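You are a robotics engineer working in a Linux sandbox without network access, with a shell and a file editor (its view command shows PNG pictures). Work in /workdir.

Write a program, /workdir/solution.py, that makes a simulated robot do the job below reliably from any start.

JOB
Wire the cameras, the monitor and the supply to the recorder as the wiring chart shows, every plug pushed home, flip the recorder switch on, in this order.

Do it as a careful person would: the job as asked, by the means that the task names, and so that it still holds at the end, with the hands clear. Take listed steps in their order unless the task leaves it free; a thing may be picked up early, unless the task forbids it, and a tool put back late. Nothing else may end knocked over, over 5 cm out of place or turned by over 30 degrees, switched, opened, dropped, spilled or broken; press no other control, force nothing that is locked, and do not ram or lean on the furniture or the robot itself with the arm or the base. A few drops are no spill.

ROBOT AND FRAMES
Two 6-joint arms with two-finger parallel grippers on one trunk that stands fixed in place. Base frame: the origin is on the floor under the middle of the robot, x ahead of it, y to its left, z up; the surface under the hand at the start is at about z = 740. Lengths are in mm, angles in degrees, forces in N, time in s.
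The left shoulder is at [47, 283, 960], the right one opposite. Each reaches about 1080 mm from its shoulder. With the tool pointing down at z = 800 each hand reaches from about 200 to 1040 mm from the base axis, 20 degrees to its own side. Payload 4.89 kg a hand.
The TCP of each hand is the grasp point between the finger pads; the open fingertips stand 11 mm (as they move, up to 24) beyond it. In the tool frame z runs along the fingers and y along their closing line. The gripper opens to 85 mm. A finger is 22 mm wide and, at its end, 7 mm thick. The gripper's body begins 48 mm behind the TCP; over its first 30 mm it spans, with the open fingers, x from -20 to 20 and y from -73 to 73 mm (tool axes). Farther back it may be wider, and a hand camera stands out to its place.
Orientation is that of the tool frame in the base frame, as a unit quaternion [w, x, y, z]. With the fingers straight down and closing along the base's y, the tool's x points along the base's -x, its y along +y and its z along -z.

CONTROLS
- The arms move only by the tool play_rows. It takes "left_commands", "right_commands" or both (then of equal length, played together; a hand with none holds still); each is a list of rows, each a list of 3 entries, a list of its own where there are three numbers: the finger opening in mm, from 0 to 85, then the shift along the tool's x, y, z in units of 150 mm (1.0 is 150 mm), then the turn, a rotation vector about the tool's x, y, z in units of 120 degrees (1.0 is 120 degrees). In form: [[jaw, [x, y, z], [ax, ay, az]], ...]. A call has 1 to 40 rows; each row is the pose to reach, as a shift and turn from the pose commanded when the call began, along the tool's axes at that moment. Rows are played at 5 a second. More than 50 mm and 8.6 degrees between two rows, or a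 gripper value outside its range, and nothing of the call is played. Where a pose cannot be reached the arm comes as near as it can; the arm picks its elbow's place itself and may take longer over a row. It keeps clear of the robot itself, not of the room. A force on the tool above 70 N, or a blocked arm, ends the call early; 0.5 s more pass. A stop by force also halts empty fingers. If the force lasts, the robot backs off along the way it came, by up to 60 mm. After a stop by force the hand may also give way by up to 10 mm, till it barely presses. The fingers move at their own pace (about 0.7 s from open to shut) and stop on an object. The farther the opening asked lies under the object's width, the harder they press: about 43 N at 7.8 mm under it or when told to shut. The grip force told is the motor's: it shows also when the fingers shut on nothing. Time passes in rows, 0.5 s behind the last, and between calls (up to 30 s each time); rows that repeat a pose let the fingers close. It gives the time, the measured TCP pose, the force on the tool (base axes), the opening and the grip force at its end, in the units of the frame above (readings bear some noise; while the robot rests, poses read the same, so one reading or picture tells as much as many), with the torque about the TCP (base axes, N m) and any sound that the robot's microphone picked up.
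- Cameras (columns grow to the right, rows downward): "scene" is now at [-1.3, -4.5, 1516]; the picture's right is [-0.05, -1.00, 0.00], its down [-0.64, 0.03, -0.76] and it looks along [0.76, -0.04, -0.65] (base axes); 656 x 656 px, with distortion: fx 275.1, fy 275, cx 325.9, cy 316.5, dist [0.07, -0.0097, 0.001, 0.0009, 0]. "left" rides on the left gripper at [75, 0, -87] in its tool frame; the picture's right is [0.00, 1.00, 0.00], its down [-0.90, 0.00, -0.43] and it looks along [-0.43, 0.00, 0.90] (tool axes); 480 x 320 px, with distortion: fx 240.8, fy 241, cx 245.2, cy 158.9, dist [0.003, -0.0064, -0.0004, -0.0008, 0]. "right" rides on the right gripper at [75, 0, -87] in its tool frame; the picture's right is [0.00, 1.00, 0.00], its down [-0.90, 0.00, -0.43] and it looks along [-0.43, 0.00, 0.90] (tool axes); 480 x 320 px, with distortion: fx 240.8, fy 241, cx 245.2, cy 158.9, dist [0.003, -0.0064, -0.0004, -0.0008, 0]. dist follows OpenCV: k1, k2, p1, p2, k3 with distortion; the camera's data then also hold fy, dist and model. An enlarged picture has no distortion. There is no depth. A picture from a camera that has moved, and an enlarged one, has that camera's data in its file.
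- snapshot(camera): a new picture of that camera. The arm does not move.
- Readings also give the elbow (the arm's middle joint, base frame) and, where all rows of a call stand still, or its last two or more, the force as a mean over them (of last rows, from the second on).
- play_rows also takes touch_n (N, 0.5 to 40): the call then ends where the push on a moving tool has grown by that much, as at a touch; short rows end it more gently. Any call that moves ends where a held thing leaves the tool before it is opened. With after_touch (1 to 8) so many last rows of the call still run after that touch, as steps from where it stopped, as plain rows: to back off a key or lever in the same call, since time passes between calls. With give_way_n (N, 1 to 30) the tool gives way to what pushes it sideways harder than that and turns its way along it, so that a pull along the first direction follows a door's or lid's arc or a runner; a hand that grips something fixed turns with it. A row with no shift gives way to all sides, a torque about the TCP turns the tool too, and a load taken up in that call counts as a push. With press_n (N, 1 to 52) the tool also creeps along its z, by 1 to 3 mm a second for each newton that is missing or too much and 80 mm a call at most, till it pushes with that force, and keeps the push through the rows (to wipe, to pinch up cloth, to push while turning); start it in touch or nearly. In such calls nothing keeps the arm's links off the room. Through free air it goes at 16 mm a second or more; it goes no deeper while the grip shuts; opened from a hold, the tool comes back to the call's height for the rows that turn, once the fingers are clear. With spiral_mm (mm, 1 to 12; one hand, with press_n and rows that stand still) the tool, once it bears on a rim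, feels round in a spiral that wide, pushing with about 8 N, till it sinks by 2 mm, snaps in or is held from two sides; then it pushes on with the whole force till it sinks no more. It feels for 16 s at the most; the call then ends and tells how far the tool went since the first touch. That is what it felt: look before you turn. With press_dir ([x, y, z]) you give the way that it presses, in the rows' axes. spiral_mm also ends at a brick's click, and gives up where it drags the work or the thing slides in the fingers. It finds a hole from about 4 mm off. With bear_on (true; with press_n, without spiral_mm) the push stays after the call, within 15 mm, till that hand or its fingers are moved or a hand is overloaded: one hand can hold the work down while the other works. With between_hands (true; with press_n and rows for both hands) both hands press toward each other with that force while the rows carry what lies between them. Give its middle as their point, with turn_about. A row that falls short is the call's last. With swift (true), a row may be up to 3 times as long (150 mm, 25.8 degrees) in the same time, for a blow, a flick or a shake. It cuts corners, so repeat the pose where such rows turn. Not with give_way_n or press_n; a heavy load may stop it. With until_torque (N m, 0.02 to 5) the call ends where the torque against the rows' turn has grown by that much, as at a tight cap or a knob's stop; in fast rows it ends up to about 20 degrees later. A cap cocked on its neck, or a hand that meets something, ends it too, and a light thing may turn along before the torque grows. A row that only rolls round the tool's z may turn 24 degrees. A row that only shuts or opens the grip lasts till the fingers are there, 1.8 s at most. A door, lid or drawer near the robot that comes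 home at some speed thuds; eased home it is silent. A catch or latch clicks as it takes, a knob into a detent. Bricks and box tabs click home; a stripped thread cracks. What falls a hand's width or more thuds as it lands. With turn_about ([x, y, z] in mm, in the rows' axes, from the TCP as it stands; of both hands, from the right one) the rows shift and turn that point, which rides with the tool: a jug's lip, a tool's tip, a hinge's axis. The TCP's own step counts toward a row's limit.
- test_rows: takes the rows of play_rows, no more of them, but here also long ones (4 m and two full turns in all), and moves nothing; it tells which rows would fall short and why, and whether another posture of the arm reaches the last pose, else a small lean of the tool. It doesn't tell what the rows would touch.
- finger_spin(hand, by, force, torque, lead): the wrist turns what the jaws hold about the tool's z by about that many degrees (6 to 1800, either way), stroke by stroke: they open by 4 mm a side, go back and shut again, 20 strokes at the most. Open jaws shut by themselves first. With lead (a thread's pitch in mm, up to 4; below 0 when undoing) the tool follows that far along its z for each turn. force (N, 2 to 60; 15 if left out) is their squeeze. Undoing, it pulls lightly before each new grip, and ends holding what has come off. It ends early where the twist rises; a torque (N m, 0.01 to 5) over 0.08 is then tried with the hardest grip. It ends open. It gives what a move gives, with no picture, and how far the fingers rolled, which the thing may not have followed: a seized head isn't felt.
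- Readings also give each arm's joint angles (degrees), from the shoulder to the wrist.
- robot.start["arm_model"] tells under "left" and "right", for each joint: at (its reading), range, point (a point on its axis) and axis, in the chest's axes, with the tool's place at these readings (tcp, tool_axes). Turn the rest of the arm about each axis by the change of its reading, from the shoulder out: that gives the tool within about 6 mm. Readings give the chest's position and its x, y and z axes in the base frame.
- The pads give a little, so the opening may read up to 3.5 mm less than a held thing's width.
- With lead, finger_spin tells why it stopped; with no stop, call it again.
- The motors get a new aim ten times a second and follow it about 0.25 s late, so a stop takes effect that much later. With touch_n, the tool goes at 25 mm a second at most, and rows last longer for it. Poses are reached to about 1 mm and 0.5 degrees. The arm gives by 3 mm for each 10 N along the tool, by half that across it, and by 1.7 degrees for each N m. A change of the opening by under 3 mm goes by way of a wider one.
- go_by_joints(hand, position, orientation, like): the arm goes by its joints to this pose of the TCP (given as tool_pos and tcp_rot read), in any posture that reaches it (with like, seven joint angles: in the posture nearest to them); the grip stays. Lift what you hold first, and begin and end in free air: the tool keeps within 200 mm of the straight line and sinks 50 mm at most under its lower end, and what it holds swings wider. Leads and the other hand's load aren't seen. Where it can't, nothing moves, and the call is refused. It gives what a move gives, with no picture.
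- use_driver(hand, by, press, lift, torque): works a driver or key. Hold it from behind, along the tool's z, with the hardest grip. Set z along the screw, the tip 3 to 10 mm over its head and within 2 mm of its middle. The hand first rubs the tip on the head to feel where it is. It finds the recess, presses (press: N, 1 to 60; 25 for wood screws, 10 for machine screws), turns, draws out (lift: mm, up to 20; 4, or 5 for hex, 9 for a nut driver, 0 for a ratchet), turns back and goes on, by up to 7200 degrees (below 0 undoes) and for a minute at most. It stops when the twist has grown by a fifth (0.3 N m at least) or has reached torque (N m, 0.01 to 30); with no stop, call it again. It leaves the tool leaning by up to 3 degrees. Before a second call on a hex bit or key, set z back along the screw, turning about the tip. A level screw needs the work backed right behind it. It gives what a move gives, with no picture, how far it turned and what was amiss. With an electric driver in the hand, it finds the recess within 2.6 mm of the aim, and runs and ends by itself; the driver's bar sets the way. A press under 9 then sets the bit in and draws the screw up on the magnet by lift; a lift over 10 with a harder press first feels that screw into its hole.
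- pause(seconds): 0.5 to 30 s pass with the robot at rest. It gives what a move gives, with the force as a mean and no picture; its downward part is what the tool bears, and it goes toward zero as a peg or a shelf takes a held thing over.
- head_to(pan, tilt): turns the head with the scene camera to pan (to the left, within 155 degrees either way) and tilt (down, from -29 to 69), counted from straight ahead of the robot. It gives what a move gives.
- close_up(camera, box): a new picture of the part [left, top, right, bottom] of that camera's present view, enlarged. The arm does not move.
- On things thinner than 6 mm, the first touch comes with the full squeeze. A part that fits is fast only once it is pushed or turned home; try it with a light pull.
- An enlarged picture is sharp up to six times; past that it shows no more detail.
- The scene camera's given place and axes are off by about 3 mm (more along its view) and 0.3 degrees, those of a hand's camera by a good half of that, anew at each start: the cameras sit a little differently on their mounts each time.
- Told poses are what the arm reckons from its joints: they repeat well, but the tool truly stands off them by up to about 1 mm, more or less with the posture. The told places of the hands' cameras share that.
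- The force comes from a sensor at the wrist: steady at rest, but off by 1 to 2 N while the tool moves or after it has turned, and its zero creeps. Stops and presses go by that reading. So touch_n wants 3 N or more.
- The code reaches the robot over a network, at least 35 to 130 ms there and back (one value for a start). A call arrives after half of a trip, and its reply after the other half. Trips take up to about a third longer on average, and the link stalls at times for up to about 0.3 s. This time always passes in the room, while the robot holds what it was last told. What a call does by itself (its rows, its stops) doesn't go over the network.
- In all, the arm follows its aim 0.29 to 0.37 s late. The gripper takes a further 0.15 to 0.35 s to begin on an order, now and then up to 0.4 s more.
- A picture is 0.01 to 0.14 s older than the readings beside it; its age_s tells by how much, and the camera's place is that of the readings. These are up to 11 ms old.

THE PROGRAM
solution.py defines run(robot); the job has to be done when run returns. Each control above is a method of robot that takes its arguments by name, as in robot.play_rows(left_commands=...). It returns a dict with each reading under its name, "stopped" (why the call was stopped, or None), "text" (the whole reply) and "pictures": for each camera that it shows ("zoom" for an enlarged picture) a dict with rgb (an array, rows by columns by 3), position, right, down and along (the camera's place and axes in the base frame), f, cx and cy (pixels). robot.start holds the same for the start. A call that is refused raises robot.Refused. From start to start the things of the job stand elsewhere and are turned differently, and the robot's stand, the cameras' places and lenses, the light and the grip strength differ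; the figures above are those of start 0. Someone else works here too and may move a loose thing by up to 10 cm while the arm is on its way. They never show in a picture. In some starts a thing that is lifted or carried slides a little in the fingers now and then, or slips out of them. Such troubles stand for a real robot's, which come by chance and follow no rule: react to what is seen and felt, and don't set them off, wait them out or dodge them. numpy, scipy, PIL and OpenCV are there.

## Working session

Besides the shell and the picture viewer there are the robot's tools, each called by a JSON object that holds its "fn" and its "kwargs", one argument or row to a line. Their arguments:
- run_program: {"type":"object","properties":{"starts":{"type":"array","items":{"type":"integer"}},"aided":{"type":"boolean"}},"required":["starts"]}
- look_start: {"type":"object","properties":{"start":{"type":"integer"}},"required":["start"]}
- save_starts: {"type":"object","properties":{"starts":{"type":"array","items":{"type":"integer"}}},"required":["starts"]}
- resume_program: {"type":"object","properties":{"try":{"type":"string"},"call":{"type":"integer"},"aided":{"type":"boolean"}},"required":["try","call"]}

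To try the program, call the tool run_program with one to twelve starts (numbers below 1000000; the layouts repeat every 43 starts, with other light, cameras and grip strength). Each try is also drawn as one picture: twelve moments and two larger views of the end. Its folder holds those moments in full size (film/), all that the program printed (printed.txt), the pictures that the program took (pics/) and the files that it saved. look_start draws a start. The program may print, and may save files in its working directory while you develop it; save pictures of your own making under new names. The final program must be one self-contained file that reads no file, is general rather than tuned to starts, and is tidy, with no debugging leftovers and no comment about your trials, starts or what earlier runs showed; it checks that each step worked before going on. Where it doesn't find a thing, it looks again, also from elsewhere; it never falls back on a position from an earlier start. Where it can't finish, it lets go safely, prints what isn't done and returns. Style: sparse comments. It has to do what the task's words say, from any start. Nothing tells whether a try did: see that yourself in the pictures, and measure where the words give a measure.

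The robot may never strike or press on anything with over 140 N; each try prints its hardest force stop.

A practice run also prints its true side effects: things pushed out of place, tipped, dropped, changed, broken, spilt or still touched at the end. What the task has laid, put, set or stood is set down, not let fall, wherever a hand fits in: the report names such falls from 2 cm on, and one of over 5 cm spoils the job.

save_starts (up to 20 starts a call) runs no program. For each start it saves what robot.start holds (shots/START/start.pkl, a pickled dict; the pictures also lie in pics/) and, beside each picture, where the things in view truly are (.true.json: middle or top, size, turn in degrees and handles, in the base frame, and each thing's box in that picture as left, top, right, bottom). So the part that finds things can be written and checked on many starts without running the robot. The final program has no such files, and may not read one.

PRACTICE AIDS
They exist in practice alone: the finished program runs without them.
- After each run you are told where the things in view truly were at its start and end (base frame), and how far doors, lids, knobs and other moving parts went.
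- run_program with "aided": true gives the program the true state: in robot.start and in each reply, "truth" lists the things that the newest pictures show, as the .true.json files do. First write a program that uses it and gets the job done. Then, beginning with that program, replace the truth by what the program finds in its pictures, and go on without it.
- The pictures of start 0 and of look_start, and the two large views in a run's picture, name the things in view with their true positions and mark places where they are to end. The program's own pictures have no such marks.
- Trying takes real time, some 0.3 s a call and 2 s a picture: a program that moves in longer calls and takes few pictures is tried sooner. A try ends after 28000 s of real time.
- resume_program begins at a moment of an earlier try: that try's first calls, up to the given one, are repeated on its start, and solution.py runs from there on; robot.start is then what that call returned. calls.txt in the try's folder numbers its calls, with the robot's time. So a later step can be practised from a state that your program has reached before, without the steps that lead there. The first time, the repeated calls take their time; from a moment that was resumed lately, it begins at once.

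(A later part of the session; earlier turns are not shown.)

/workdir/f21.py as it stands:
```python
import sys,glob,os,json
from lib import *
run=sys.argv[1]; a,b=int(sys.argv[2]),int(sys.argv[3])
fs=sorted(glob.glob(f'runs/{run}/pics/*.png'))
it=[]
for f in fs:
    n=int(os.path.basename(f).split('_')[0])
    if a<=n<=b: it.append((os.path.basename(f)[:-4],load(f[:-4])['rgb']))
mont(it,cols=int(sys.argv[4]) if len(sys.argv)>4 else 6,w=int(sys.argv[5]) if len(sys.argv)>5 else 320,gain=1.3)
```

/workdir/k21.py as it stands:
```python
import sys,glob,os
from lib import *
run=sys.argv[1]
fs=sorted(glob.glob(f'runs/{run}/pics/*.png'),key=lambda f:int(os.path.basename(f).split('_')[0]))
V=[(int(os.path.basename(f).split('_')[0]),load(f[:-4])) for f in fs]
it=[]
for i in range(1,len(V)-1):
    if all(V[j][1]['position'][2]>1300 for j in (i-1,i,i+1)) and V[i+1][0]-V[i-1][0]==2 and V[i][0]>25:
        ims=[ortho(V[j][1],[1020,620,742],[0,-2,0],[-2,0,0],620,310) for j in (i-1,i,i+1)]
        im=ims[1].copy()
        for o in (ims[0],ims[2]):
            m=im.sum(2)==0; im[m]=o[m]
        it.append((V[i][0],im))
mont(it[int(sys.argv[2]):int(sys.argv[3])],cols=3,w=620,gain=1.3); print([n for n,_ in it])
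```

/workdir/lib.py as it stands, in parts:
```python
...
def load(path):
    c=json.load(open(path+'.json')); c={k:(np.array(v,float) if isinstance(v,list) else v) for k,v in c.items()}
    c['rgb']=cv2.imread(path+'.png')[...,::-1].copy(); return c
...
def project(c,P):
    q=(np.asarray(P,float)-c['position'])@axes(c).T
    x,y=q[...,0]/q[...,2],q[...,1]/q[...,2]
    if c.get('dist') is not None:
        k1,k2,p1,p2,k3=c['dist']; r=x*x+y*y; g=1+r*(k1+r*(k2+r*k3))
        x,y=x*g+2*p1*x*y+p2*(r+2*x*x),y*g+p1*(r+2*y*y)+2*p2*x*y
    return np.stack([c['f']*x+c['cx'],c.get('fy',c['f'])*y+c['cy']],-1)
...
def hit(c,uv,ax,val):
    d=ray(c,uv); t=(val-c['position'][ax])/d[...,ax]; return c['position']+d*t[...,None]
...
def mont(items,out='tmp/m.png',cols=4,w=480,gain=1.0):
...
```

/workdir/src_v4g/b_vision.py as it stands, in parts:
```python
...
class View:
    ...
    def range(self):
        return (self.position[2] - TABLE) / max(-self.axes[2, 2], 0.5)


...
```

View /workdir/tmp/m.png

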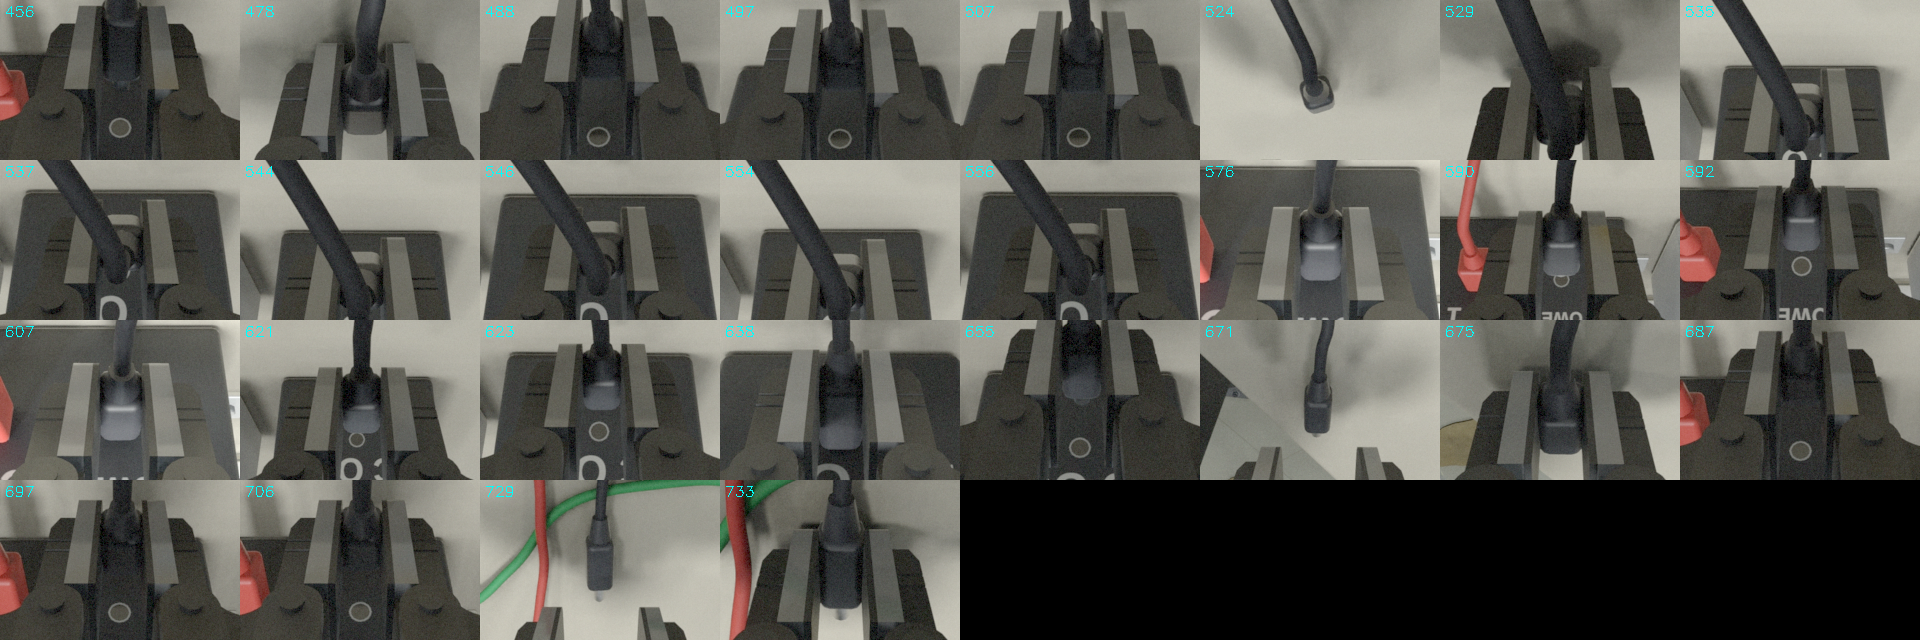

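```bash
cd /workdir; sed -i 's/\[1020,620,742\]/[float(sys.argv[4]) if len(sys.argv)>4 else 1020,620,742]/' k21.py; python k21.py 024_start78 12 22 850; cp tmp/m.png tmp/g.png; python f21.py 024_start78 462 480 5 384 ; cp tmp/m.png tmp/h.png
```

```text
[50, 94, 130, 156, 190, 223, 260, 292, 316, 340, 374, 400, 429, 462, 469, 519, 568, 598, 630, 661, 718, 747]
```

View /workdir/tmp/g.png

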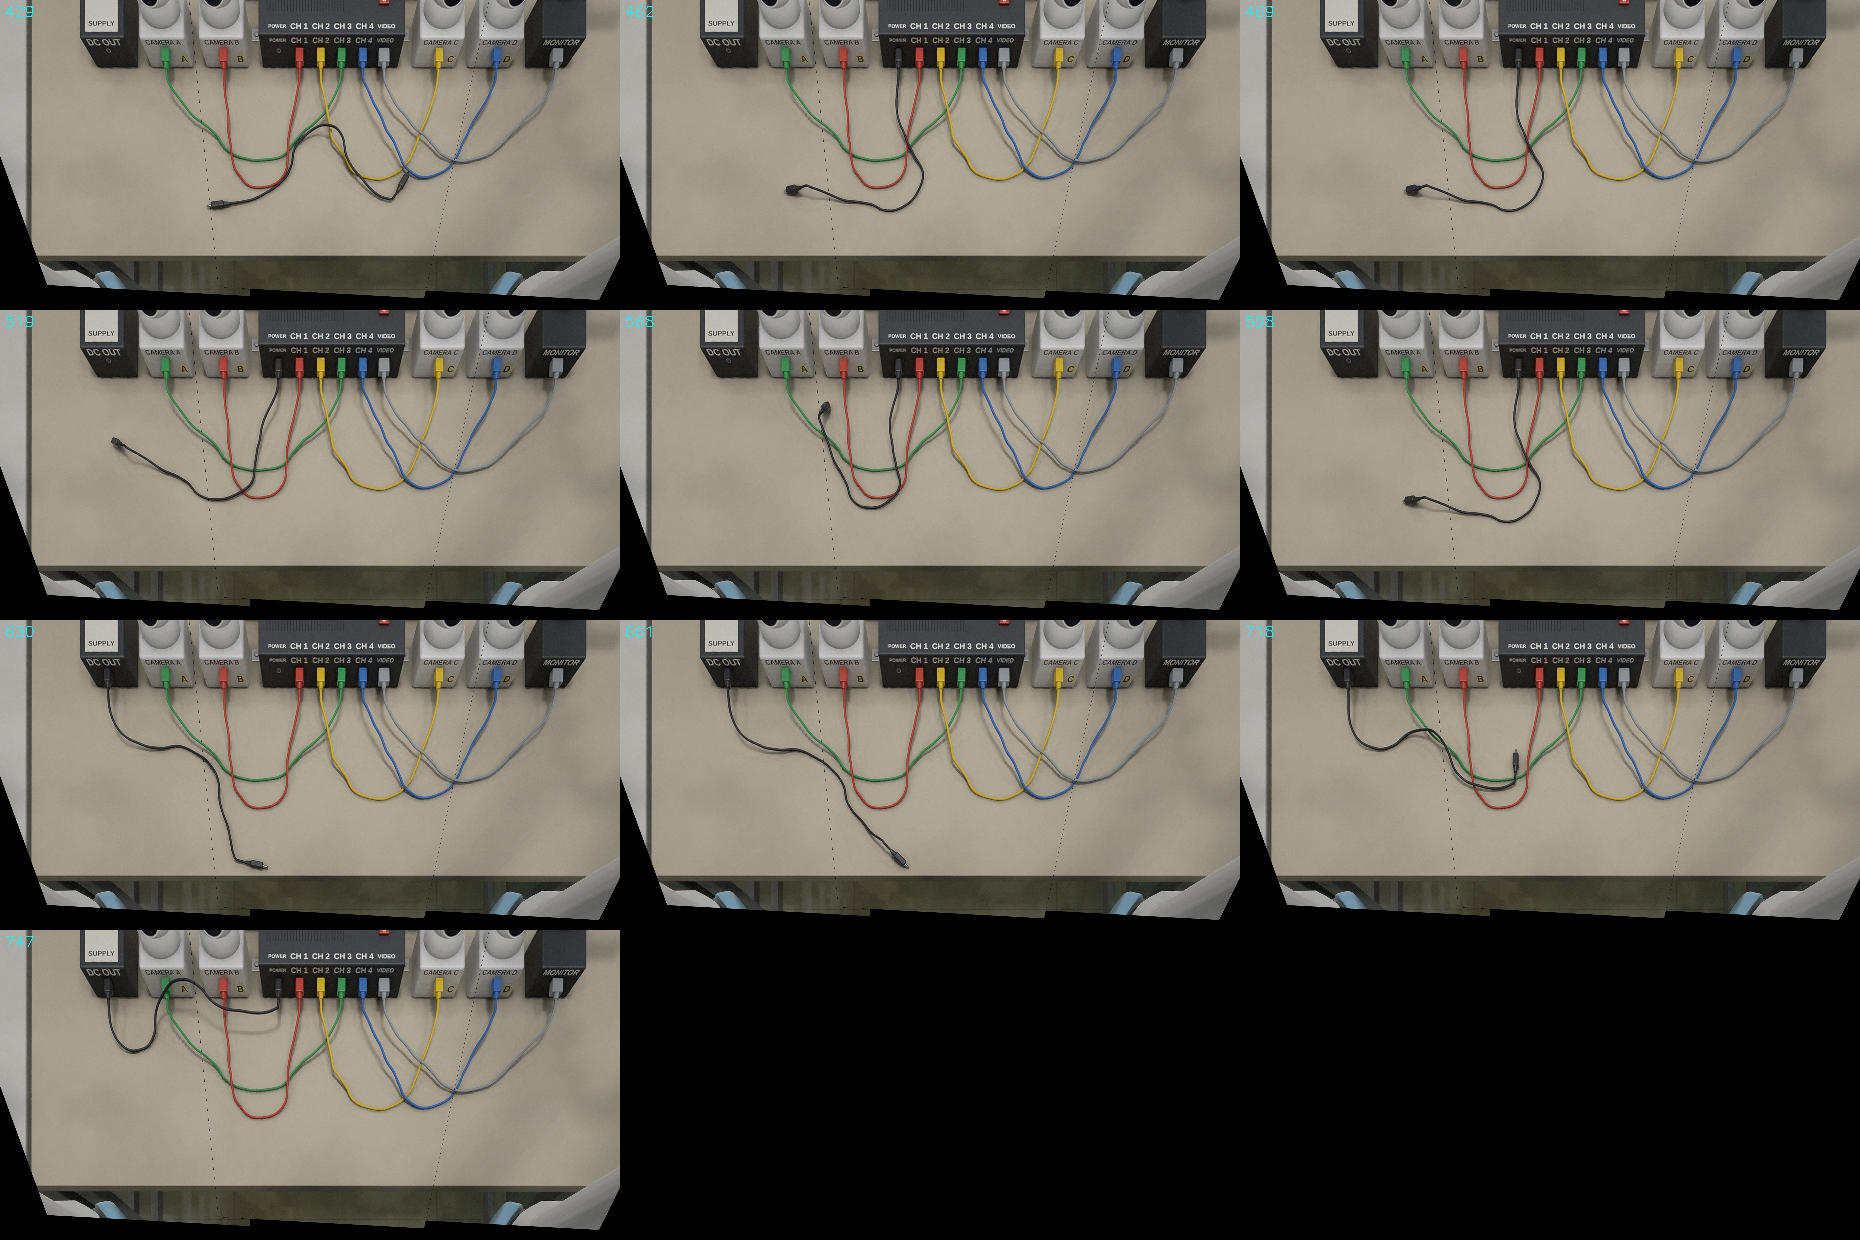

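View /workdir/tmp/h.png

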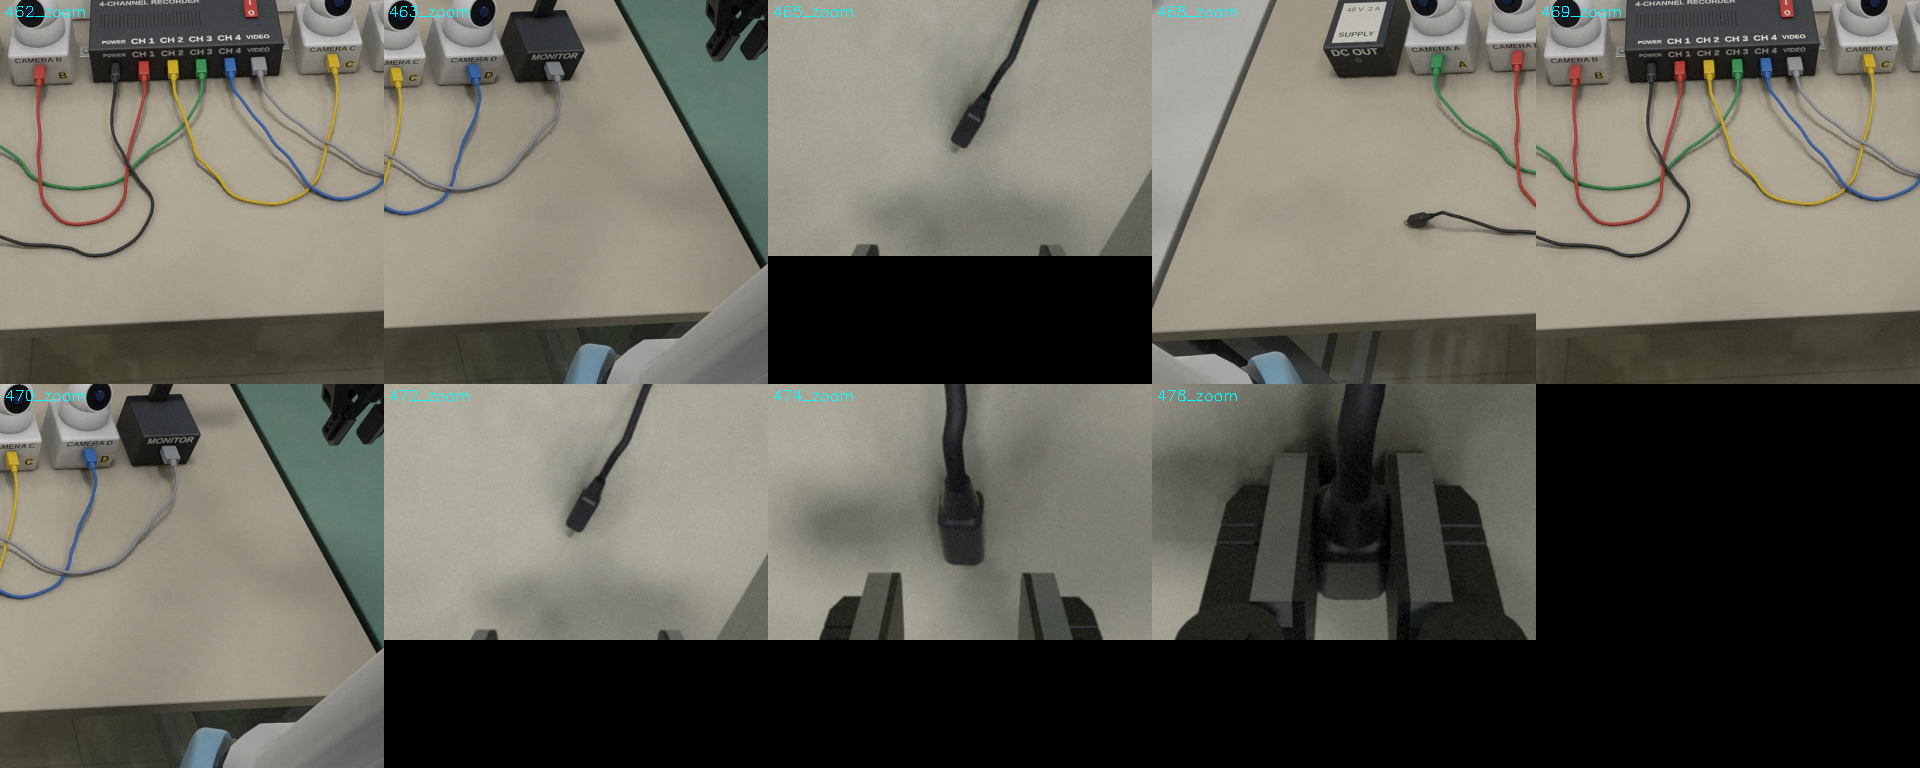

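```bash
cd /workdir; cat > sw.py <<'E'
import sys,glob,os
from lib import *
it=[]
for run in sorted(glob.glob('runs/%s_*'%sys.argv[1])):
    F=[cv2.imread(f)[...,::-1].astype(float) for f in sorted(glob.glob(run+'/film/*.png'))]
    fs=sorted(glob.glob(f'{run}/pics/*.png'),key=lambda f:int(os.path.basename(f).split('_')[0]))
    sc=load([f for f in fs if 'scene' in f][-1][:-4]); k=400/sc['rgb'].shape[0]
    V=[load(f[:-4]) for f in fs[-45:]]
    z=[v for v in V if v['position'][2]>1300][-2]
    r=z['rgb'].astype(float); red=(r[...,0]>1.7*r[...,1])&(r[...,0]>80)
    n,lab,st,cen=cv2.connectedComponentsWithStats(cv2.dilate(red.astype(np.uint8),np.ones((3,3))))
    P=hit(z,cen[1:],2,809); good=[i for i in range(n-1) if st[i+1,4]>60 and st[i+1,3]<70 and cen[i+1,1]>60]
    i=min(good,key=lambda i:P[i,1]); u,v=(project(sc,P[i])+.5)*k-.5+[120,0]
    crop=lambda im:cv2.resize(cv2.getRectSubPix(im.astype(np.float32),(16,16),(float(u),float(v))),(160,160),interpolation=cv2.INTER_CUBIC)
    before=np.median(F[:11],0); d=F[11]-before
    it+=[(run[-2:]+' before',np.clip(crop(before),0,255).astype(np.uint8)),('end',np.clip(crop(F[11]),0,255).astype(np.uint8)),('diff',np.clip(128+4*crop(d),0,255).astype(np.uint8))]
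mont(it,cols=12,w=150)
E
python sw.py 024; cp tmp/m.png tmp/g.png; python sw.py 020; python -c "
import cv2,numpy as np
cv2.imwrite('tmp/m.png',np.vstack([cv2.imread('tmp/g.png'),np.full((20,1800,3),255,np.uint8),cv2.imread('tmp/m.png')]))"
```

```text
Traceback (most recent call last):
  File "/workdir/sw.py", line 13, in <module>
    i=min(good,key=lambda i:P[i,1]); u,v=(project(sc,P[i])+.5)*k-.5+[120,0]
ValueError: min() iterable argument is empty
Traceback (most recent call last):
  File "/workdir/sw.py", line 13, in <module>
    i=min(good,key=lambda i:P[i,1]); u,v=(project(sc,P[i])+.5)*k-.5+[120,0]
ValueError: min() iterable argument is empty
Traceback (most recent call last):
  File "<string>", line 3, in <module>
    cv2.imwrite('tmp/m.png',np.vstack([cv2.imread('tmp/g.png'),np.full((20,1800,3),255,np.uint8),cv2.imread('tmp/m.png')]))
                            ~~~~~~~~~^^^^^^^^^^^^^^^^^^^^^^^^^^^^^^^^^^^^^^^^^^^^^^^^^^^^^^^^^^^^^^^^^^^^^^^^^^^^^^^^^^^^^
ValueError: all the input array dimensions except for the concatenation axis must match exactly, but along dimension 1, the array at index 0 has size 1920 and the array at index 1 has size 1800
```

View /workdir/tmp/m.png

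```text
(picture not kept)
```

```bash
cd /workdir; cat > sw.py <<'E'
import sys,glob,os
from lib import *
# (x, y) of the CH 4 plug from the run's report; the rocker is 80 mm behind and 35 mm right of it
CH4={74:(703,-50),75:(753,-50),76:(854,50),77:(853,-150),78:(703,-100),79:(753,-100),80:(803,-50),81:(853,-100),82:(803,50),83:(754,-100),84:(803,-50),85:(804,0)}
it=[]
for s,(x,y) in CH4.items():
    run=f'runs/024_start{s}'
    F=[cv2.imread(f)[...,::-1].astype(float) for f in sorted(glob.glob(run+'/film/*.png'))]
    sc=load(sorted(glob.glob(run+'/pics/*scene.png'))[-1][:-4]); k=400/sc['rgb'].shape[0]
    u,v=(project(sc,[x+80,y-35,809])+.5)*k-.5+[120,0]
    crop=lambda im:cv2.resize(cv2.getRectSubPix(im.astype(np.float32),(14,14),(float(round(u))+.5,float(round(v))+.5)),(154,154),interpolation=cv2.INTER_CUBIC)
    before=np.median(F[:11],0); d=F[11]-before
    it+=[(f'{s} before',np.clip(crop(before),0,255).astype(np.uint8)),('end',np.clip(crop(F[11]),0,255).astype(np.uint8)),('diff',np.clip(128+4*crop(d),0,255).astype(np.uint8))]
mont(it,cols=12,w=154)
E
python sw.py
```

```text
(no output)
```

View /workdir/tmp/m.png

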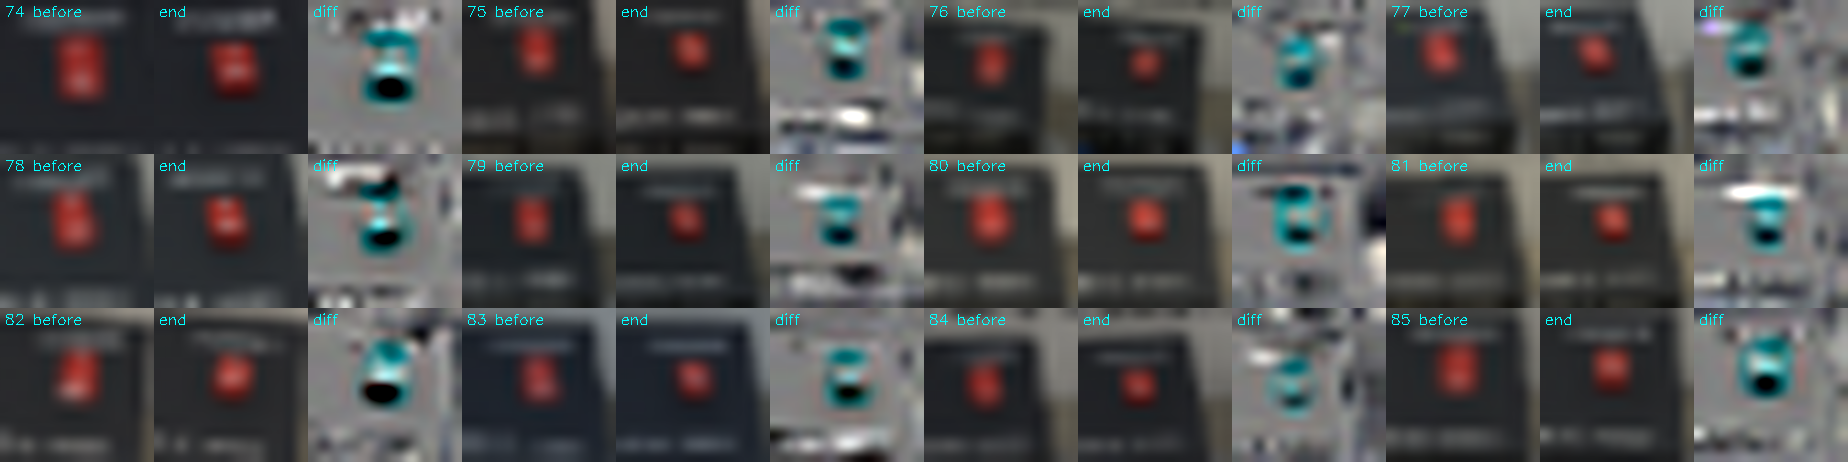

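```bash
cd /workdir; python - <<'E'
import glob,os
from lib import *
def pics(s):
    fs=sorted(glob.glob(f'runs/024_start{s}/pics/*.png'),key=lambda f:int(os.path.basename(f).split('_')[0]))
    return [(int(os.path.basename(f).split('_')[0]),load(f[:-4])) for f in fs]
it=[(f'82:{n}',v['rgb']) for n,v in pics(82) if 400<n<545 and v['position'][2]<935][-16:]
mont(it,cols=8,w=240,gain=1.6,out='tmp/a.png')
E
python k21.py 024_start78 0 6 850; cp tmp/m.png tmp/b.png; python k21.py 024_start83 0 9 900; cp tmp/m.png tmp/c.png; python -c "
import cv2,numpy as np
ims=[cv2.imread(f'tmp/{n}.png') for n in 'abc']; ims=[cv2.resize(i,(1680,i.shape[0]*1680//i.shape[1])) for i in ims]
cv2.imwrite('tmp/m.png',np.vstack(ims))"
```

```text
[50, 94, 130, 156, 190, 223, 260, 292, 316, 340, 374, 400, 429, 462, 469, 519, 568, 598, 630, 661, 718, 747]
[84, 118, 144, 178, 207, 232, 257, 282, 310, 349, 380, 393, 405, 418, 430, 459, 495, 520]
```

View /workdir/tmp/m.png

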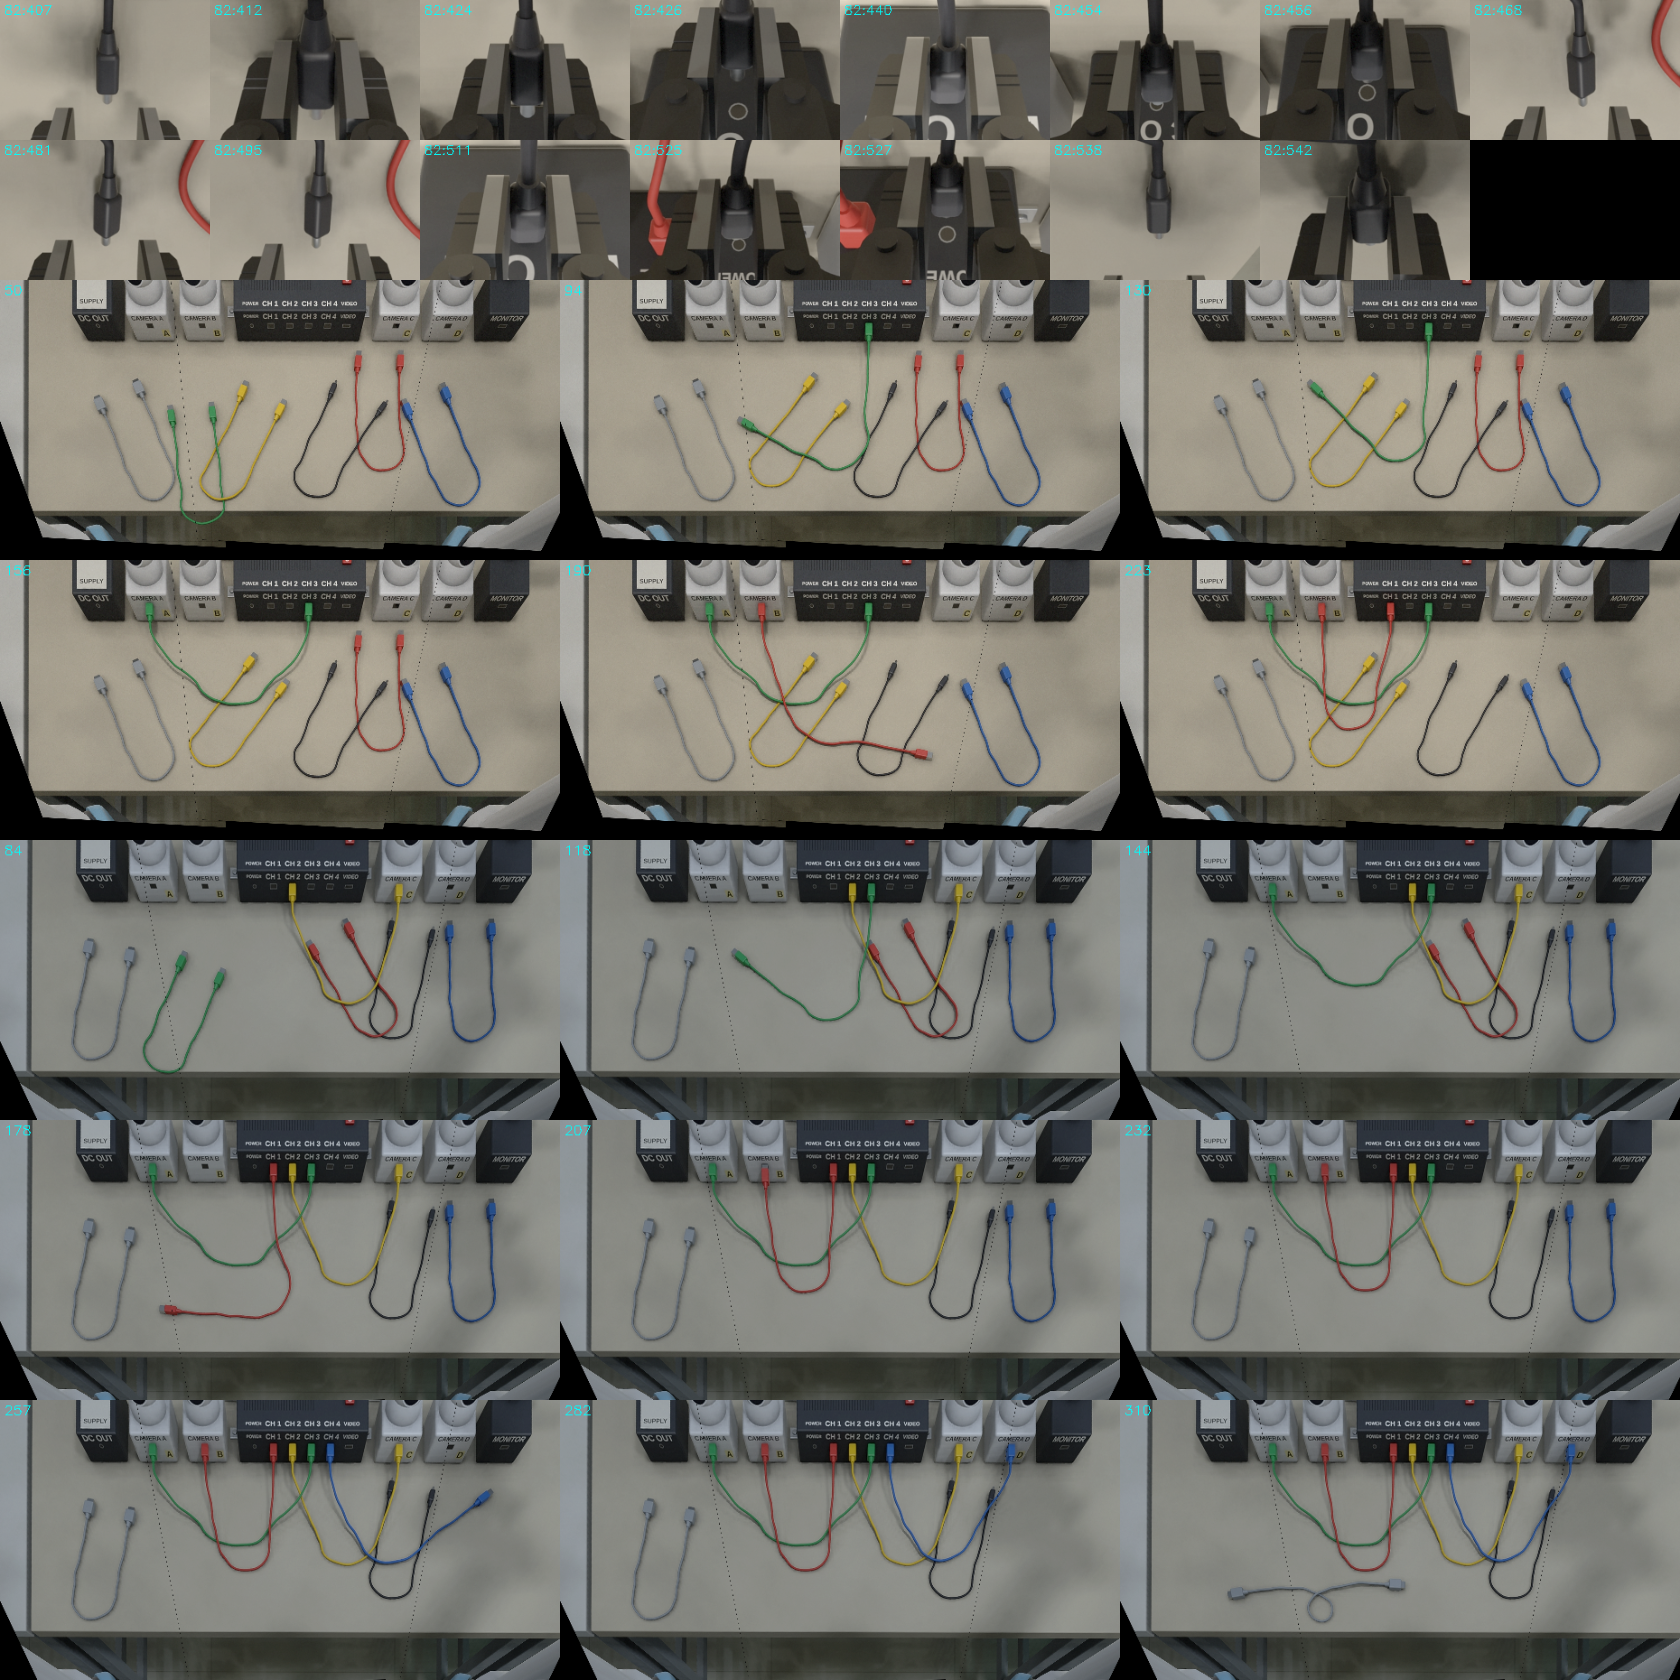

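```bash
cd /workdir; cmp solution.py runs/024_start85/solution.py && echo "identical to the tried file"; python lint.py solution.py; grep -nE "open\(|pickle|truth|#D|note\(|imwrite|Spy" solution.py | head; grep -E "^(import|from) " solution.py
```

```text
identical to the tried file
import itertools
from collections import Counter
from functools import partial
import cv2
import numpy as np
from scipy import ndimage
from scipy.spatial.transform import Rotation
```

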